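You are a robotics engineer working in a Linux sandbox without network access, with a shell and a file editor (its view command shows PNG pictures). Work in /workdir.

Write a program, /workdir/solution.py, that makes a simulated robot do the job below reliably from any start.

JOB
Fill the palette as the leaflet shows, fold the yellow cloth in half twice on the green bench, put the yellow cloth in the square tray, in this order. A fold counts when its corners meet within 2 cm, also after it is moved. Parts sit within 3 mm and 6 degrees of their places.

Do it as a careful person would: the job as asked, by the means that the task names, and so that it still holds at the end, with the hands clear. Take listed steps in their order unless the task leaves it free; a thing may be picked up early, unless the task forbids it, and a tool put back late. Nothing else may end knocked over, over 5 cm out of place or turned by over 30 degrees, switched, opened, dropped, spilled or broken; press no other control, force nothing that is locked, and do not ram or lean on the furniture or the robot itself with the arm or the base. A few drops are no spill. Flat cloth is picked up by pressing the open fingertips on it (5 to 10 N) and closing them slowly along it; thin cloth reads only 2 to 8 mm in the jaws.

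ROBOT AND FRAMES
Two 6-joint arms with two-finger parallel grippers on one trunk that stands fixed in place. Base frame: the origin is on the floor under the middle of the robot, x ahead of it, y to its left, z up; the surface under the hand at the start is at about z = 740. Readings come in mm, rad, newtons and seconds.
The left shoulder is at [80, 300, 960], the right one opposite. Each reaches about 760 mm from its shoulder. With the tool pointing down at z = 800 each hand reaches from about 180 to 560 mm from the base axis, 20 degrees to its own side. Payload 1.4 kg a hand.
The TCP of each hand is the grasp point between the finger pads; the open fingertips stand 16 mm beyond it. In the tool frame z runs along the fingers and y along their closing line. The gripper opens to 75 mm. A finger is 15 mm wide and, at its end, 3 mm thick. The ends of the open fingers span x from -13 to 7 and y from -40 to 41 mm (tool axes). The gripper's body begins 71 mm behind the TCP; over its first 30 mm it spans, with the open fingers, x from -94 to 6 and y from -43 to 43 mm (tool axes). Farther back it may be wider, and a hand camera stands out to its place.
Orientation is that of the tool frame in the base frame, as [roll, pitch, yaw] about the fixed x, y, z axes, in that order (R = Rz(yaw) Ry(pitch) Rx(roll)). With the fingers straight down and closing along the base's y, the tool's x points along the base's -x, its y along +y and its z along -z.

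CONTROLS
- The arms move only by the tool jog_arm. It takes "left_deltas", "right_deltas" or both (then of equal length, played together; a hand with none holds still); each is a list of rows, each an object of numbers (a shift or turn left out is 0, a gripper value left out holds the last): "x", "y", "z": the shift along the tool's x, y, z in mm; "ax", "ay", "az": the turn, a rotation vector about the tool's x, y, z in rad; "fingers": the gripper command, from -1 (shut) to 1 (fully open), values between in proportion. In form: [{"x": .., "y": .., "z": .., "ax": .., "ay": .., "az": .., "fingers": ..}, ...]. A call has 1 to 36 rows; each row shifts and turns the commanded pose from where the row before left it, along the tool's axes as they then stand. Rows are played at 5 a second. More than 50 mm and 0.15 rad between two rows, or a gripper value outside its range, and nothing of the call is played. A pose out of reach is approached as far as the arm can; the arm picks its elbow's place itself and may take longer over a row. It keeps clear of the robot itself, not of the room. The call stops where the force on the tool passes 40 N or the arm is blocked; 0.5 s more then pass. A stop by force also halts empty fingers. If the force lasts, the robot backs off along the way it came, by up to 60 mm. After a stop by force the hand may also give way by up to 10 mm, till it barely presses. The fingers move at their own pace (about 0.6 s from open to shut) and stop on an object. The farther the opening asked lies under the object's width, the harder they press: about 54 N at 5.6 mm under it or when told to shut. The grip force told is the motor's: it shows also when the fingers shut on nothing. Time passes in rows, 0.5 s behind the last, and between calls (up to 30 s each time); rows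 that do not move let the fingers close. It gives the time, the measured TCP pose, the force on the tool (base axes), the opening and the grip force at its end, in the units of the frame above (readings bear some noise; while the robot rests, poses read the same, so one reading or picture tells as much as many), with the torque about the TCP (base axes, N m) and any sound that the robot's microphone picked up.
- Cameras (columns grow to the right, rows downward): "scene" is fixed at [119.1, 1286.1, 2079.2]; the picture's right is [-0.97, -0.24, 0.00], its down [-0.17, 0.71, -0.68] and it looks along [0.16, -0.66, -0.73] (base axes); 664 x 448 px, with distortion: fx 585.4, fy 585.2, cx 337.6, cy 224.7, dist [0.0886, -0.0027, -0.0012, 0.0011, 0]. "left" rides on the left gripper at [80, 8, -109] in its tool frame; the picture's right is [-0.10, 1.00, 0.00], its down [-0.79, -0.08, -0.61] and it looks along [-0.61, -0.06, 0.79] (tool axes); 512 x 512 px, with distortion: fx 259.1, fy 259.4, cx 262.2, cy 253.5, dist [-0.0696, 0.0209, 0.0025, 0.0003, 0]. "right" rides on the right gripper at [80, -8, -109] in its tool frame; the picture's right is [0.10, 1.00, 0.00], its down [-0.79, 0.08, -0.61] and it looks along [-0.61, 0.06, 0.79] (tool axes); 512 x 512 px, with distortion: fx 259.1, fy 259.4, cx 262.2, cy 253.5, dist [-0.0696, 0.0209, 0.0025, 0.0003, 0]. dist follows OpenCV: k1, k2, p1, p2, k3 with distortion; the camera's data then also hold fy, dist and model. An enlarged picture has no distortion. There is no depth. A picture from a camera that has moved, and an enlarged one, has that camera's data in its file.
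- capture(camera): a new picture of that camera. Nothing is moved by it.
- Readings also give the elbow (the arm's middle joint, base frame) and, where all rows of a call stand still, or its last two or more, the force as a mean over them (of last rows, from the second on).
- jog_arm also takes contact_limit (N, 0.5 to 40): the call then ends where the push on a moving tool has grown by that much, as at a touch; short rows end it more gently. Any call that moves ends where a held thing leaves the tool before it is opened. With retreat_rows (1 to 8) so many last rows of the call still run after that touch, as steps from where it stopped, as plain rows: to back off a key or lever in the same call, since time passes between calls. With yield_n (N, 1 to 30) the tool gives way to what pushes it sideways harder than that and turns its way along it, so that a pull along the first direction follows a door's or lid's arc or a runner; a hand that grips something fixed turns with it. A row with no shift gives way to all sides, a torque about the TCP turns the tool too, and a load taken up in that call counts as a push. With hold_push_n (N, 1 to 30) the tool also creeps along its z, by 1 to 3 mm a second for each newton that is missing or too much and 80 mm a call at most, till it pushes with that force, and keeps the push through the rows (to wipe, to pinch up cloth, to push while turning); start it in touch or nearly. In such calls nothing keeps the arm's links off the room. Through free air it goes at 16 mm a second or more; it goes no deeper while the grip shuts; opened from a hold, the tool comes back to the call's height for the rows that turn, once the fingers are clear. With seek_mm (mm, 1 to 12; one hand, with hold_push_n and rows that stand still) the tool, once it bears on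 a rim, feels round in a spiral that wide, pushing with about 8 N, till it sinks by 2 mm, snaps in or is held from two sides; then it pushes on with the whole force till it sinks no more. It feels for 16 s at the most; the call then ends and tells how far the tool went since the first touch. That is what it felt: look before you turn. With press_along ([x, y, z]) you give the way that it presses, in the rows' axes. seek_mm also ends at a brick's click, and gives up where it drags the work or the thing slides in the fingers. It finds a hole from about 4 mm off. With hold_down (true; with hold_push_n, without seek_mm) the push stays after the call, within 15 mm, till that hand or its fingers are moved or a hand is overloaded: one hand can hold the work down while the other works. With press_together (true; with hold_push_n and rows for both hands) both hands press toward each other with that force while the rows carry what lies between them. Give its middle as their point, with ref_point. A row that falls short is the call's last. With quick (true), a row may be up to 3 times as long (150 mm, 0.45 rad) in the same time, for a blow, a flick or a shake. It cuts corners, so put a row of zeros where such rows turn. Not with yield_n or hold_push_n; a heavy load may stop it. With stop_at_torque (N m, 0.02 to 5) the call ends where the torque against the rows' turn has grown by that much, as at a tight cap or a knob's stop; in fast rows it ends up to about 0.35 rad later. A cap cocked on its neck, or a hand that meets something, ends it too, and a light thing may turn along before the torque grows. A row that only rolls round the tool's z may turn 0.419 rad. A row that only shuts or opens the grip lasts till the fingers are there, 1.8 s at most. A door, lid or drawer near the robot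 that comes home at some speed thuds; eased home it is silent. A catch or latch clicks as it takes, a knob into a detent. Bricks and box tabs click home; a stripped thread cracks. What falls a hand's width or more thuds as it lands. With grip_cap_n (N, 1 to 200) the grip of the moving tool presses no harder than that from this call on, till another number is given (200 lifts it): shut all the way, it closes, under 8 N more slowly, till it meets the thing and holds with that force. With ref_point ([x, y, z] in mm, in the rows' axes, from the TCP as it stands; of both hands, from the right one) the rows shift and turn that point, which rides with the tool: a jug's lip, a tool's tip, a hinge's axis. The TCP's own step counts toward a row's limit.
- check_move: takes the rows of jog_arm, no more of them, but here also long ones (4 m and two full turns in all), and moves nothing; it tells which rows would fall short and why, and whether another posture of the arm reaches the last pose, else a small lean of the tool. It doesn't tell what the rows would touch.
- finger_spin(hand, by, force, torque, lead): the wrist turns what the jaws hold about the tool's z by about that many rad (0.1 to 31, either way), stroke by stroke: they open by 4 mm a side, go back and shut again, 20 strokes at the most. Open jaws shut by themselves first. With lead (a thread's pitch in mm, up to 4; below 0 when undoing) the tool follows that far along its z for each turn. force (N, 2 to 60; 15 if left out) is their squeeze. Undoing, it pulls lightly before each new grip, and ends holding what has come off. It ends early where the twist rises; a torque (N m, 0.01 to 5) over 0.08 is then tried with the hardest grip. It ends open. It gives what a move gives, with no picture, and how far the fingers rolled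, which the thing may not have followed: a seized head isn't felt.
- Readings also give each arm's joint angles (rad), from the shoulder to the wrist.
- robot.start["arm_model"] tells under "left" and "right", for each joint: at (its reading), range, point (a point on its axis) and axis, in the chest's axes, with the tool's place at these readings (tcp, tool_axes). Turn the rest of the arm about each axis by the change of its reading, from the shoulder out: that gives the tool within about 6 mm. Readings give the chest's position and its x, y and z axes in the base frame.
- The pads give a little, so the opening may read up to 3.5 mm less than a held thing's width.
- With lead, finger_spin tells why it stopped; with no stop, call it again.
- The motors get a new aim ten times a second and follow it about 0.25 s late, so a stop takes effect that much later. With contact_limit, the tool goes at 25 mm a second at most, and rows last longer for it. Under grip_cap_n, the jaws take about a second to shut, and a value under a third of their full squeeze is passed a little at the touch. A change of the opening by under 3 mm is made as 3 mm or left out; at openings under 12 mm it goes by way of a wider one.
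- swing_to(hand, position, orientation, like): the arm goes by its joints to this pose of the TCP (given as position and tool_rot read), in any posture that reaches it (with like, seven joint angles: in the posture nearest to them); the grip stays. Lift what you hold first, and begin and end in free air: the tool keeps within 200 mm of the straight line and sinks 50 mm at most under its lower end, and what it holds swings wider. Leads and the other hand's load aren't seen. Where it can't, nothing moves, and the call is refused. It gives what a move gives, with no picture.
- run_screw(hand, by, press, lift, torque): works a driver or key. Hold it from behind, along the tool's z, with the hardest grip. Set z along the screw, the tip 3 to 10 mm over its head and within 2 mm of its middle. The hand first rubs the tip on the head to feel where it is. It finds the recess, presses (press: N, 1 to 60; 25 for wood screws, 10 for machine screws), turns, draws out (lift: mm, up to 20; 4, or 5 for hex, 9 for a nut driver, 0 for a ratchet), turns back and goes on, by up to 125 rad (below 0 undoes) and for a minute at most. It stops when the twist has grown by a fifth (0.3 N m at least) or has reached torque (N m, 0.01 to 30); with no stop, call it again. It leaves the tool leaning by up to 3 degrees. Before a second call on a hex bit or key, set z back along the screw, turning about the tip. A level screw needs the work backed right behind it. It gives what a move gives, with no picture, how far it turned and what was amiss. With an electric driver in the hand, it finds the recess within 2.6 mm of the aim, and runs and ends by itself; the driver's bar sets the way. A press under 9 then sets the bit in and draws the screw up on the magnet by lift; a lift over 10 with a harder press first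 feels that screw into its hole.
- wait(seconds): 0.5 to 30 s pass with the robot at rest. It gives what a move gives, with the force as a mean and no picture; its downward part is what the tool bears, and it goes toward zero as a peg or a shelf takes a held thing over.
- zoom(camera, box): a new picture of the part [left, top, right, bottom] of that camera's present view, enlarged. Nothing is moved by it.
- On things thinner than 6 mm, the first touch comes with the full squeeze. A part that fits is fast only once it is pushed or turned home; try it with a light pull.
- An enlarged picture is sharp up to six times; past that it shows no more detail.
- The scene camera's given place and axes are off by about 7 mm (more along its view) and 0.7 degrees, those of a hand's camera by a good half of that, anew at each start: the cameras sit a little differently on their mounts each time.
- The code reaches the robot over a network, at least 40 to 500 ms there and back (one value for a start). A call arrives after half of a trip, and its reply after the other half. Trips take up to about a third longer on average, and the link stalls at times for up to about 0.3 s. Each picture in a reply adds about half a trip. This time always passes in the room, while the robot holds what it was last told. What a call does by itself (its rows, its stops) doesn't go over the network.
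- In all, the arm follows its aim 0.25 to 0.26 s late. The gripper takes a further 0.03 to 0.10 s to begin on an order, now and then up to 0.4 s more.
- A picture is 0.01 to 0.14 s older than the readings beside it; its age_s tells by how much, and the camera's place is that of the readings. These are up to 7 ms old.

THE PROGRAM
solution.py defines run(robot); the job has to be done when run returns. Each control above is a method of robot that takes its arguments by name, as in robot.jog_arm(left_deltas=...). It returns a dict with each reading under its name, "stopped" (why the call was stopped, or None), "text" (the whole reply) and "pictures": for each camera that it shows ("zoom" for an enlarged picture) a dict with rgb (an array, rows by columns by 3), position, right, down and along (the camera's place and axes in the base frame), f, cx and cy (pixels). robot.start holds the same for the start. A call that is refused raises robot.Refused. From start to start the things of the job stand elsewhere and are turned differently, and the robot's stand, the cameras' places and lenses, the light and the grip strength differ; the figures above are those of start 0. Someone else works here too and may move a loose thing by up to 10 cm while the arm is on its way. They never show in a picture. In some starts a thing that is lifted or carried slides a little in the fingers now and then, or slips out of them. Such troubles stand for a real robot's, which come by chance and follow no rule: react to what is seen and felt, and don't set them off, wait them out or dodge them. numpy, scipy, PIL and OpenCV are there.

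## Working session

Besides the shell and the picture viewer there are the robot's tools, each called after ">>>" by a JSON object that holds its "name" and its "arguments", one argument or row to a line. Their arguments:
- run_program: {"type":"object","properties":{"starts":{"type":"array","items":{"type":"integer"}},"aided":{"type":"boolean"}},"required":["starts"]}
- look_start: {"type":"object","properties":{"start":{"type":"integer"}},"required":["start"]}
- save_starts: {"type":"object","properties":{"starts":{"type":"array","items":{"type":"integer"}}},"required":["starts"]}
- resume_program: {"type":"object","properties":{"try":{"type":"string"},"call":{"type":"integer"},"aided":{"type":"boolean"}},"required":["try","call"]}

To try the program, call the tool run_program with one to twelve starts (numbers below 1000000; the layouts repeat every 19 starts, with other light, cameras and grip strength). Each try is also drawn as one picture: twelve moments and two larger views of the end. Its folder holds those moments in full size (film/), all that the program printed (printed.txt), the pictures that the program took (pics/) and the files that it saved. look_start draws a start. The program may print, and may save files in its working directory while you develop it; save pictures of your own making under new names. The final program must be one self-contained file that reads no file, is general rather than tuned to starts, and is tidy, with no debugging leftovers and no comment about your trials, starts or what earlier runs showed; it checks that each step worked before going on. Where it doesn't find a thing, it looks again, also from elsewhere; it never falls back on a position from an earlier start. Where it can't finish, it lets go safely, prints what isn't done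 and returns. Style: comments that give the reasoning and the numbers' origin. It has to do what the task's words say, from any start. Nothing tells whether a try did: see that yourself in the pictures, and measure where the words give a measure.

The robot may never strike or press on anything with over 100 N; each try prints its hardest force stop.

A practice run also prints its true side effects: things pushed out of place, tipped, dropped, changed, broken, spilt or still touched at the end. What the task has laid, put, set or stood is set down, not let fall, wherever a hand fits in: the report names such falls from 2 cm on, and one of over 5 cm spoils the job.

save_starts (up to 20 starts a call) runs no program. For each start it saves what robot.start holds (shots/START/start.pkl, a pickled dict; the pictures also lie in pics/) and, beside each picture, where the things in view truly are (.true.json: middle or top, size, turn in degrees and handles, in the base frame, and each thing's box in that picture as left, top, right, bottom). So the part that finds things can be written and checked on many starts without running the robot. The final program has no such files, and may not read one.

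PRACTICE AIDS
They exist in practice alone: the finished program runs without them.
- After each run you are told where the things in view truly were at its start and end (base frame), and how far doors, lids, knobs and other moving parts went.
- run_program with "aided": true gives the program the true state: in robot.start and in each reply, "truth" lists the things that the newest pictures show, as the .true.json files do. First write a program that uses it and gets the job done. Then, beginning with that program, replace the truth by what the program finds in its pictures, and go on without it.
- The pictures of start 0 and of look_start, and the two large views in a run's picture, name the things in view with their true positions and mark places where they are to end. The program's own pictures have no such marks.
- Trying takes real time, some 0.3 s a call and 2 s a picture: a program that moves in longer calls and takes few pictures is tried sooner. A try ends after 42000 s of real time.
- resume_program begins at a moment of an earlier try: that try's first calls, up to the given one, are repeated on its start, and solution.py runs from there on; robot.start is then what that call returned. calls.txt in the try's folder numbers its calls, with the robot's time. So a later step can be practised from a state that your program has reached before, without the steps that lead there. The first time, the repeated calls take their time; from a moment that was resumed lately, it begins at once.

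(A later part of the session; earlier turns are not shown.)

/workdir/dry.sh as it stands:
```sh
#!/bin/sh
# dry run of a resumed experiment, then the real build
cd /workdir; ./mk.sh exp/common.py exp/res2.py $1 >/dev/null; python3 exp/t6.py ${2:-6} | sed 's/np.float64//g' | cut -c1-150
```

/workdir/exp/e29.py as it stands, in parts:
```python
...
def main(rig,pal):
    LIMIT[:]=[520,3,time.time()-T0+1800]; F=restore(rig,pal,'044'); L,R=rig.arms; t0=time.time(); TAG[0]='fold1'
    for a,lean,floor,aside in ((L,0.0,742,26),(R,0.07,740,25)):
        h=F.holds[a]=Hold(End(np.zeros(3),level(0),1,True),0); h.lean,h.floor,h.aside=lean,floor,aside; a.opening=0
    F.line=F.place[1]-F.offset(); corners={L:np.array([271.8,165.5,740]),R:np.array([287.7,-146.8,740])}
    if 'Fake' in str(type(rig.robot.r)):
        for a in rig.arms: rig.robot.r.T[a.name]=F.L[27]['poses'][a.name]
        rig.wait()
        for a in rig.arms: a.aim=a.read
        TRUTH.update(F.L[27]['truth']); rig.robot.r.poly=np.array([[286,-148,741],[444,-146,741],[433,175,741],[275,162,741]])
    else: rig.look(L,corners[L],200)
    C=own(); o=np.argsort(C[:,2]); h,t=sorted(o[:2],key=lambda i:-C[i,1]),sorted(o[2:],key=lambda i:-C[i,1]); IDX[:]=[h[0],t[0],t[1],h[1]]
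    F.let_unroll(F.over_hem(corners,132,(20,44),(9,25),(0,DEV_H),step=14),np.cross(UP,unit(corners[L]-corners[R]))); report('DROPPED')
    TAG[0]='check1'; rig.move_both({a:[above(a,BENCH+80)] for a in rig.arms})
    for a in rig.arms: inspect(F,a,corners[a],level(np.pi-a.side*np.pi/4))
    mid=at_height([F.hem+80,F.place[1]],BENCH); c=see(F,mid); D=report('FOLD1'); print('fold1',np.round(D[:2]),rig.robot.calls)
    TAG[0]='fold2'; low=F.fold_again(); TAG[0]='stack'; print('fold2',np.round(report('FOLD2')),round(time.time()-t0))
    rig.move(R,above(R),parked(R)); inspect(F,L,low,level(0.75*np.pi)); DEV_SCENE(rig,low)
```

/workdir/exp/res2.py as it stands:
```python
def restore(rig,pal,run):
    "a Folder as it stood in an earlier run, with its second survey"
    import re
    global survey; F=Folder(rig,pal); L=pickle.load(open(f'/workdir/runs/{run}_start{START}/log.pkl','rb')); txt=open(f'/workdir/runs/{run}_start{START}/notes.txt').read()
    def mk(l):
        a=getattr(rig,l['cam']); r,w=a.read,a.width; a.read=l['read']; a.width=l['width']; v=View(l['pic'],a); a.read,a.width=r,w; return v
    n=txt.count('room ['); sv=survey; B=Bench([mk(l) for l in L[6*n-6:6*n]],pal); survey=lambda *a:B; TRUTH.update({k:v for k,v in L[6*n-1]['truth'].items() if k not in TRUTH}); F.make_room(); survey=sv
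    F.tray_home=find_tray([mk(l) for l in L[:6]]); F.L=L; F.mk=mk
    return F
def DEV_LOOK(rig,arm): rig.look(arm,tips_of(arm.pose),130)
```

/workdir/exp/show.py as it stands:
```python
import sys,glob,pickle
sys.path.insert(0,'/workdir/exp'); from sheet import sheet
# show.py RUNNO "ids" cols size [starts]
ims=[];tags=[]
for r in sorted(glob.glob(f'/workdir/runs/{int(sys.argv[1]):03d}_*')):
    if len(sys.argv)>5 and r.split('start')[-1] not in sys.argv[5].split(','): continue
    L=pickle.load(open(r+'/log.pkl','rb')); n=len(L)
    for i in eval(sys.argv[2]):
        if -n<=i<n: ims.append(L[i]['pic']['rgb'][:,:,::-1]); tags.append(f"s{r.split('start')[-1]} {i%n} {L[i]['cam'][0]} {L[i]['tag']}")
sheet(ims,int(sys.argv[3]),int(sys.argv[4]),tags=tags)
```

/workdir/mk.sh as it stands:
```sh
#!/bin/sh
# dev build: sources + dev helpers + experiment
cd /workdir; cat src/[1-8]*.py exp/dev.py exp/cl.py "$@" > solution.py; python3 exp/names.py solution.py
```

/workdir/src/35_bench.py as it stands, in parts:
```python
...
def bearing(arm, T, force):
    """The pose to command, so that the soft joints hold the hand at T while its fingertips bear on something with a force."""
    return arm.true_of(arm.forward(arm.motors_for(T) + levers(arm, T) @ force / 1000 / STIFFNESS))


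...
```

View /workdir/v/a.png

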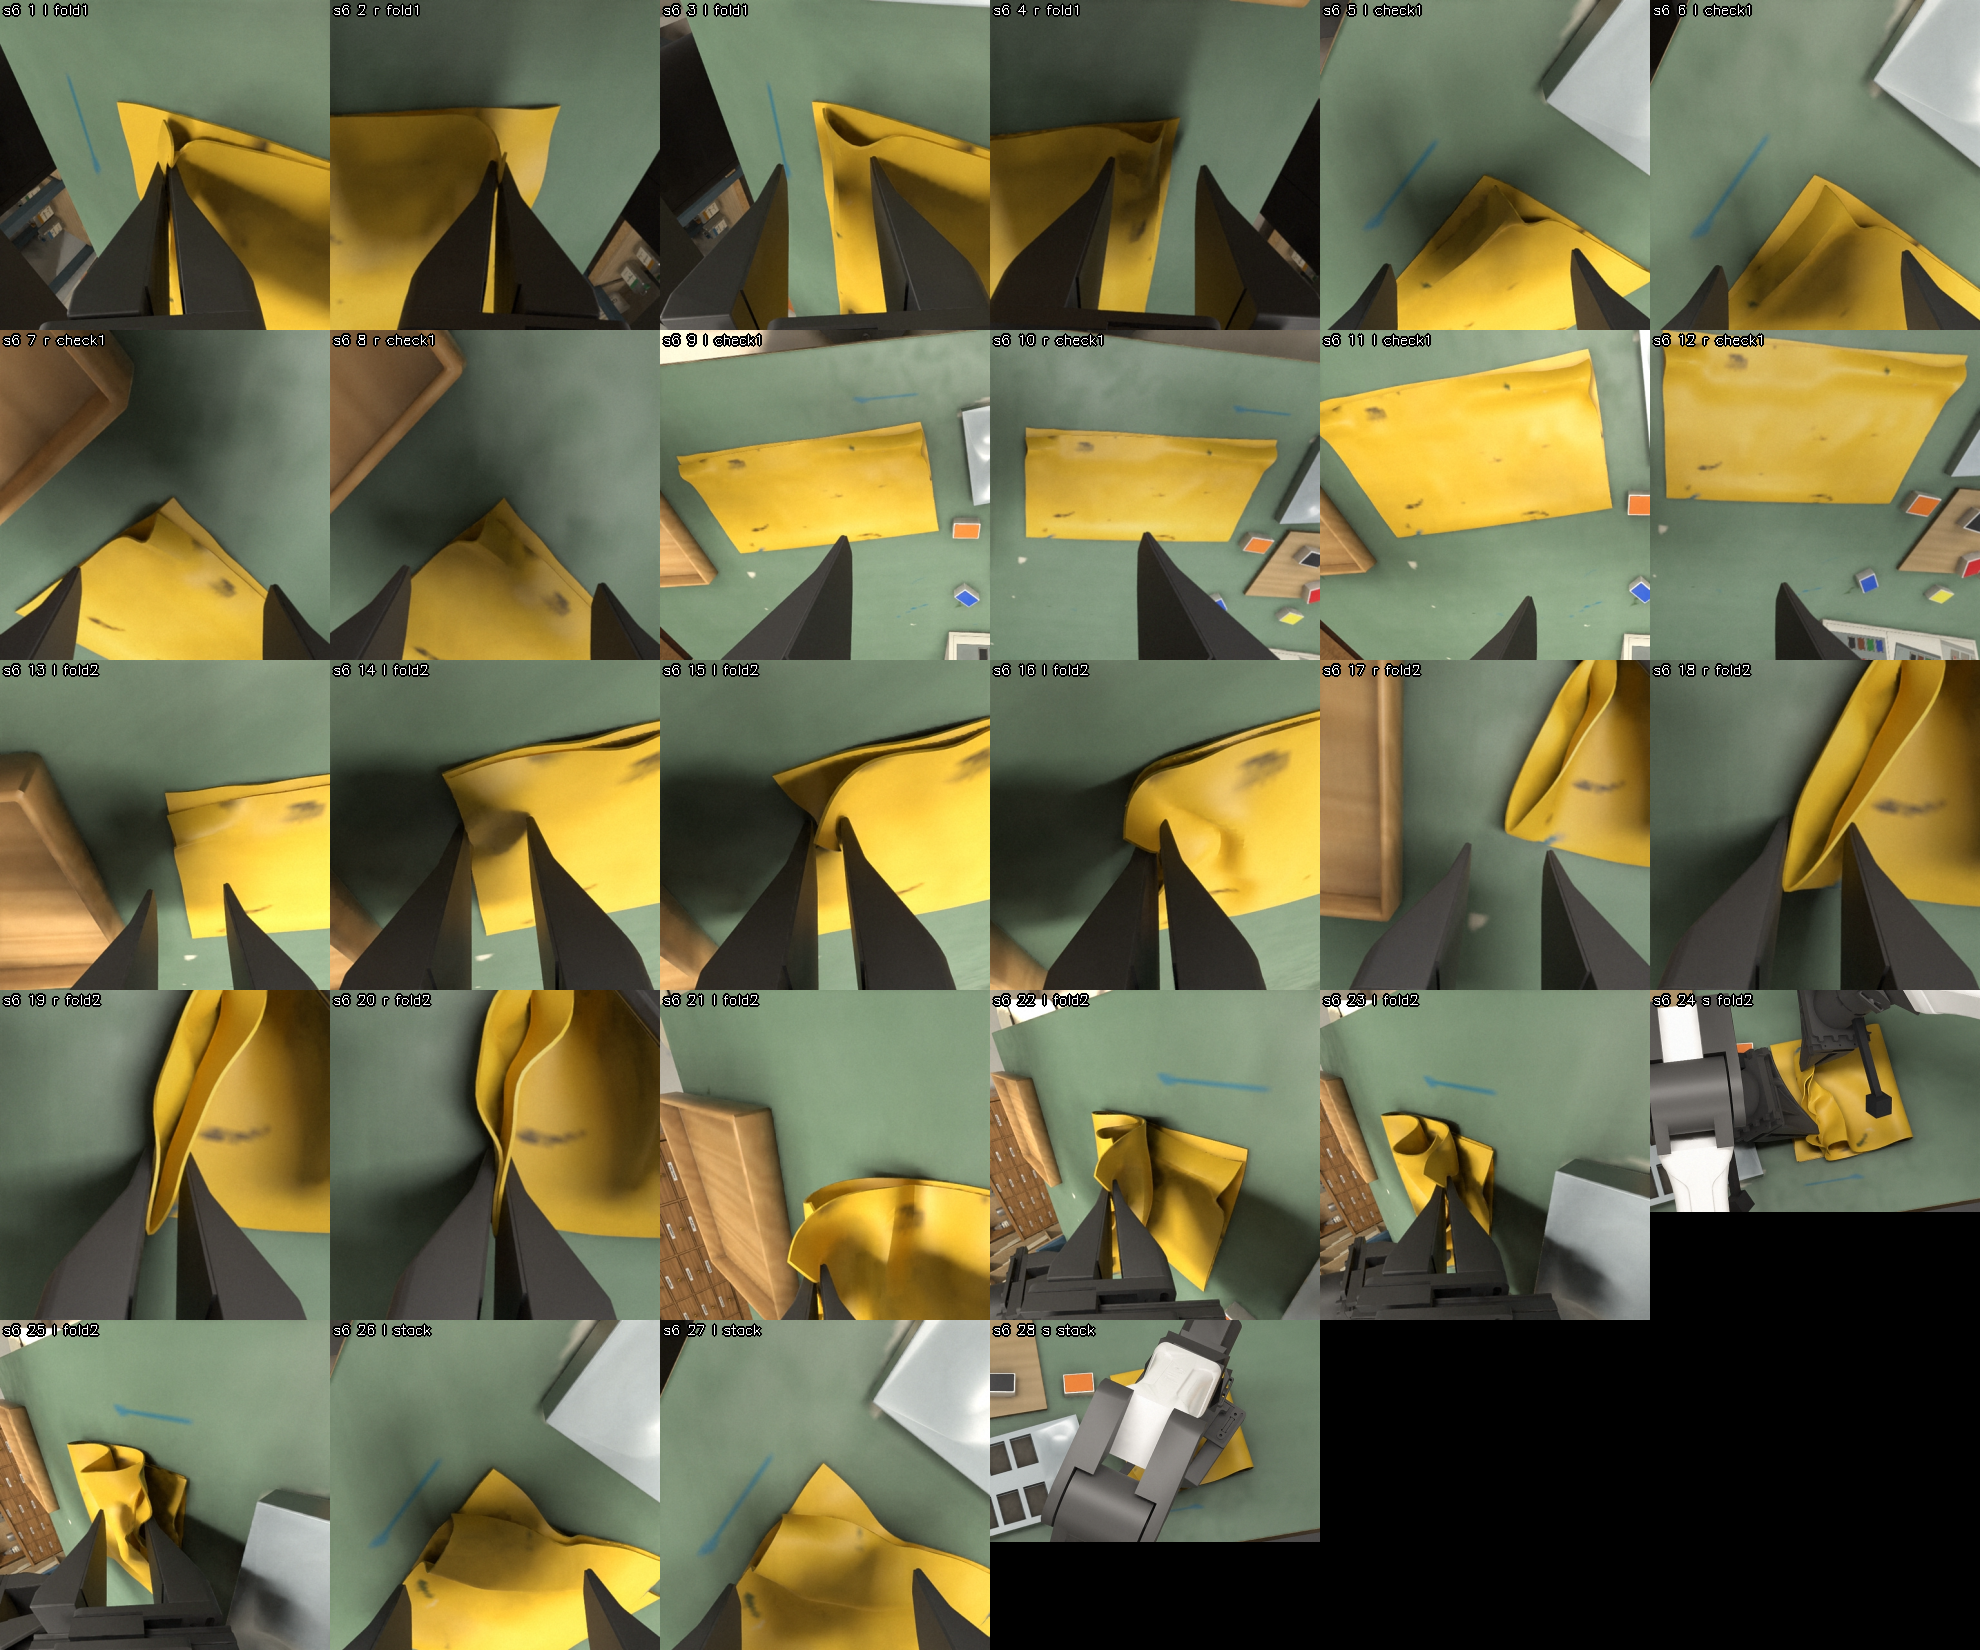

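```bash
cd /workdir
sed -i '1s/.*/DEV_H=8; DEV_PITCH=dict(left=0.7,right=0.65); DEV_N=5.0; DEV_MU=0.4; DEV_BIAS=0.0; DEV_ALONG=30; DEV_BITE=36; DEV_LEAST=1.5; DEV_FLAP2=36; DEV_H2=22/' exp/e29.py
sed -i 's/    for a in rig.arms: inspect(F,a,corners\[a\],level(np.pi-a.side\*np.pi\/4))/    pass/; s/inspect(F,L,low,level(0.75\*np.pi)); DEV_SCENE(rig,low)/inspect(F,L,low,level(0.75*np.pi))/' exp/e29.py
./mk.sh exp/common.py exp/res2.py exp/e29.py
```

```text
names ok
```

>>> {"name": "resume_program", "arguments": {
  "try": "044_start6",
  "call": 126,
  "aided": true
}}

```text
start 6: the program ran to its end; ended at 306 s after 95 calls; force stops 0; side effects: quay tray was pushed out of place; picture: runs/047_start6/film.png
truly, at the start (base frame, mm): china palette middle [308.0, 319.0, 748.0], turned -83.0 degrees; yellow paint pan middle [583.0, 380.0, 749.0], turned 164.0 degrees; orange paint pan middle [419.0, 216.0, 749.0], turned -5.0 degrees; red paint pan middle [509.0, 373.0, 758.0], turned 118.0 degrees; purple paint pan middle [517.0, 426.0, 758.0], turned -71.0 degrees; blue paint pan middle [560.0, 216.0, 749.0], turned -49.0 degrees; green paint pan middle [430.0, 411.0, 758.0], turned 0.0 degrees; brown paint pan middle [503.0, 499.0, 758.0], turned 125.0 degrees; black paint pan middle [433.0, 314.0, 758.0], turned 170.0 degrees; yellow cloth middle [404.0, 81.0, 760.0], its own corners [[336.0, 107.0, 741.0], [390.0, 15.0, 741.0], [444.0, -7.0, 741.0], [530.0, 174.0, 741.0]], 25% lying open; green bench top [600.0, 300.0, 740.0], turned -90.0 degrees; square tray top [339.0, -134.0, 745.0], turned -94.0 degrees; square tray middle [339.0, -134.0, 755.0], turned -94.0 degrees; pan board middle [465.0, 380.0, 744.0], turned -90.0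 degrees
truly, at the end (base frame, mm): china palette middle [308.0, 319.0, 748.0], turned -83.0 degrees; yellow paint pan middle [583.0, 380.0, 749.0], turned 164.0 degrees; orange paint pan middle [419.0, 216.0, 749.0], turned -5.0 degrees; red paint pan middle [509.0, 373.0, 758.0], turned 118.0 degrees; purple paint pan middle [517.0, 426.0, 758.0], turned -71.0 degrees; blue paint pan middle [560.0, 216.0, 749.0], turned -49.0 degrees; green paint pan middle [430.0, 411.0, 758.0], turned 0.0 degrees; brown paint pan middle [503.0, 499.0, 758.0], turned 125.0 degrees; black paint pan middle [433.0, 314.0, 758.0], turned 170.0 degrees; yellow cloth middle [346.0, 97.0, 745.0], its own corners [[269.0, 158.0, 742.0], [280.0, 182.0, 741.0], [283.0, 86.0, 746.0], [270.0, 157.0, 741.0]], 27% lying open; green bench top [600.0, 300.0, 740.0], turned -90.0 degrees; square tray top [370.0, -311.0, 745.0], turned -90.0 degrees; pan board middle [465.0, 380.0, 744.0], turned -90.0 degrees; square tray middle [370.0, -311.0, 755.0], turned -90.0 degrees
fold1 [ 7. 13.] 25
fold2 [ 2. 26. 27. 72. 73. 96.] 599
real 623 305.6
```

```bash
cd /workdir; cat runs/047_start6/notes.txt | grep -v "doubt" | cut -c1-190; python3 exp/show.py 047 "[3,4]+list(range(9,25))" 6 330
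```

```text
room [439.  30. 740.] tray [ 367. -312.  745.] 0.0 goal [ 371. -312.  745.] true [370.0, -311.0, 755.0] end -396
  over L1 [273, 160, 741] 2-1 [29, 5, 9] | L4 [285, -148, 741] 3-4 [40, 8, 20] d [31, 45] top 766.0 log 1
   tips [array([305.9, 142. , 751.9]), array([ 316.8, -121.5,  749.4])] floor [742, 740]
  open L1 [269, 163, 741] 2-1 [6, 1, 4] | L4 [286, -149, 741] 3-4 [11, 0, 6] d [7, 13] top 758.0 log 3
DROPPED L1 [270, 164, 741] 2-1 [6, 1, 4] | L4 [286, -148, 741] 3-4 [11, 0, 6] d [7, 13] top 758.0 log 5
SEEN L1 [270, 164, 741] 2-1 [6, 1, 4] | L4 [286, -148, 741] 3-4 [11, 0, 6] d [7, 13] top 758.0 log 9
  area 0.53 True [322.6 159.7 322.6 159.7] call 25 log 9 t 208.2
FOLD1 L1 [270, 164, 741] 2-1 [6, 1, 4] | L4 [286, -148, 741] 3-4 [11, 0, 6] d [7, 13] top 758.0 log 9
  rim left corner [ 288.2 -148.8  740. ] rim [ 318.3 -149.   740. ] log 9
    shove w 24.3 off [ 0.7  4.6 -0. ] tilt 0.091 0.073 force [-0.2  1.6 -5. ] [ 0.3 -2.1  4.8]
    shove w 11.8 off [-0.9  3.8 -0.1] tilt 0.146 0.134 force [-0.1  1.3 -5. ] [-1.   1.   5.2]
    shove w 1.9 off [-0.1  2.   0.9] tilt 0.183 0.169 force [-0.2  1.1 -5. ] [ 0.2 -2.3  5.9]
  PLOUGH 36 w 1.9 floor 747 lean 0.35 0.05 [[-2, -5, 0], [-3, -6, 0], [17, 25, 31], [6, 20, 10]] held [[-5, -2, -8], [24, -11, 9]]
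  lifted L1 [268, 159, 741] 2-1 [5, 0, 4] | L4 [281, -143, 741] 3-4 [40, 59, 41] d [6, 82] top 782.0 log 13
   held [[-6, 2, -11], [37, -1, 59]]
  rim right corner [ 427.2 -146.8  740. ] rim [ 403.2 -147.2  740. ] log 13
    shove w 23.8 off [3.7 3.8 0.1] tilt 0.085 0.074 force [-0.4  1.6 -5. ] [ 1.5 -0.6  3.8]
    shove w 12.6 off [ 1.6  4.3 -0.2] tilt 0.143 0.127 force [-0.5  1.  -5. ] [-3.7 -1.   5.6]
    shove w 2.2 off [1.3 3.1 0.6] tilt 0.179 0.169 force [-0.6  0.6 -5. ] [0.6 0.  4.2]
  PLOUGH 36 w 2.2 floor 737 lean 0.3 0.05 [[4, -1, 0], [4, -1, 0], [1, 0, -1], [10, -12, 0]] held [[84, 41, 12], [109, -34, 47]]
  lifted L1 [272, 158, 741] 2-1 [5, 0, 4] | L4 [291, -154, 741] 3-4 [31, 70, 40] d [6, 86] top 784.0 log 17
  up L1 [272, 158, 741] 2-1 [5, 0, 4] | L4 [280, -83, 774] 3-4 [41, 24, 39] d [6, 61] top 819.0 log 17
  close L1 [272, 158, 741] 2 [5, 1, 5] 3 [38, -37, 73] 4 [15, -68, 14] max 90 top 821.0 log 19
   lower [271.  169.4 740. ] seen [273.3 160.7 743. ] log 18 corner [-27.8 -32.3   0. ] held [[-4, 0, -10], [21, 30, 49]]
  over L1 [272, 158, 741] 2 [-1, 1, 2] 3 [37, -10, 38] 4 [10, -69, 6] max 72 top 779.0 log 19
   tips [array([305.4, 125.9, 762.9]), array([392.6, 130.1, 762.9])]
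  right off L1 [272, 158, 741] 2 [-1, 1, 2] 3 [38, -10, 38] 4 [10, -70, 7] max 73 top 785.0 log 21
  open L1 [270, 157, 741] 2 [-1, 1, 2] 3 [41, -8, 34] 4 [11, -72, 6] max 76 top 785.0 log 21
  free L1 [270, 157, 741] 2 [-1, 1, 2] 3 [23, 23, 35] 4 [11, -73, 5] max 101 top 788.0 log 22
FOLD2 L1 [270, 157, 741] 2 [-1, 1, 1] 3 [10, 25, 0] 4 [13, -71, 5] max 96 top 772.0 log 22
```

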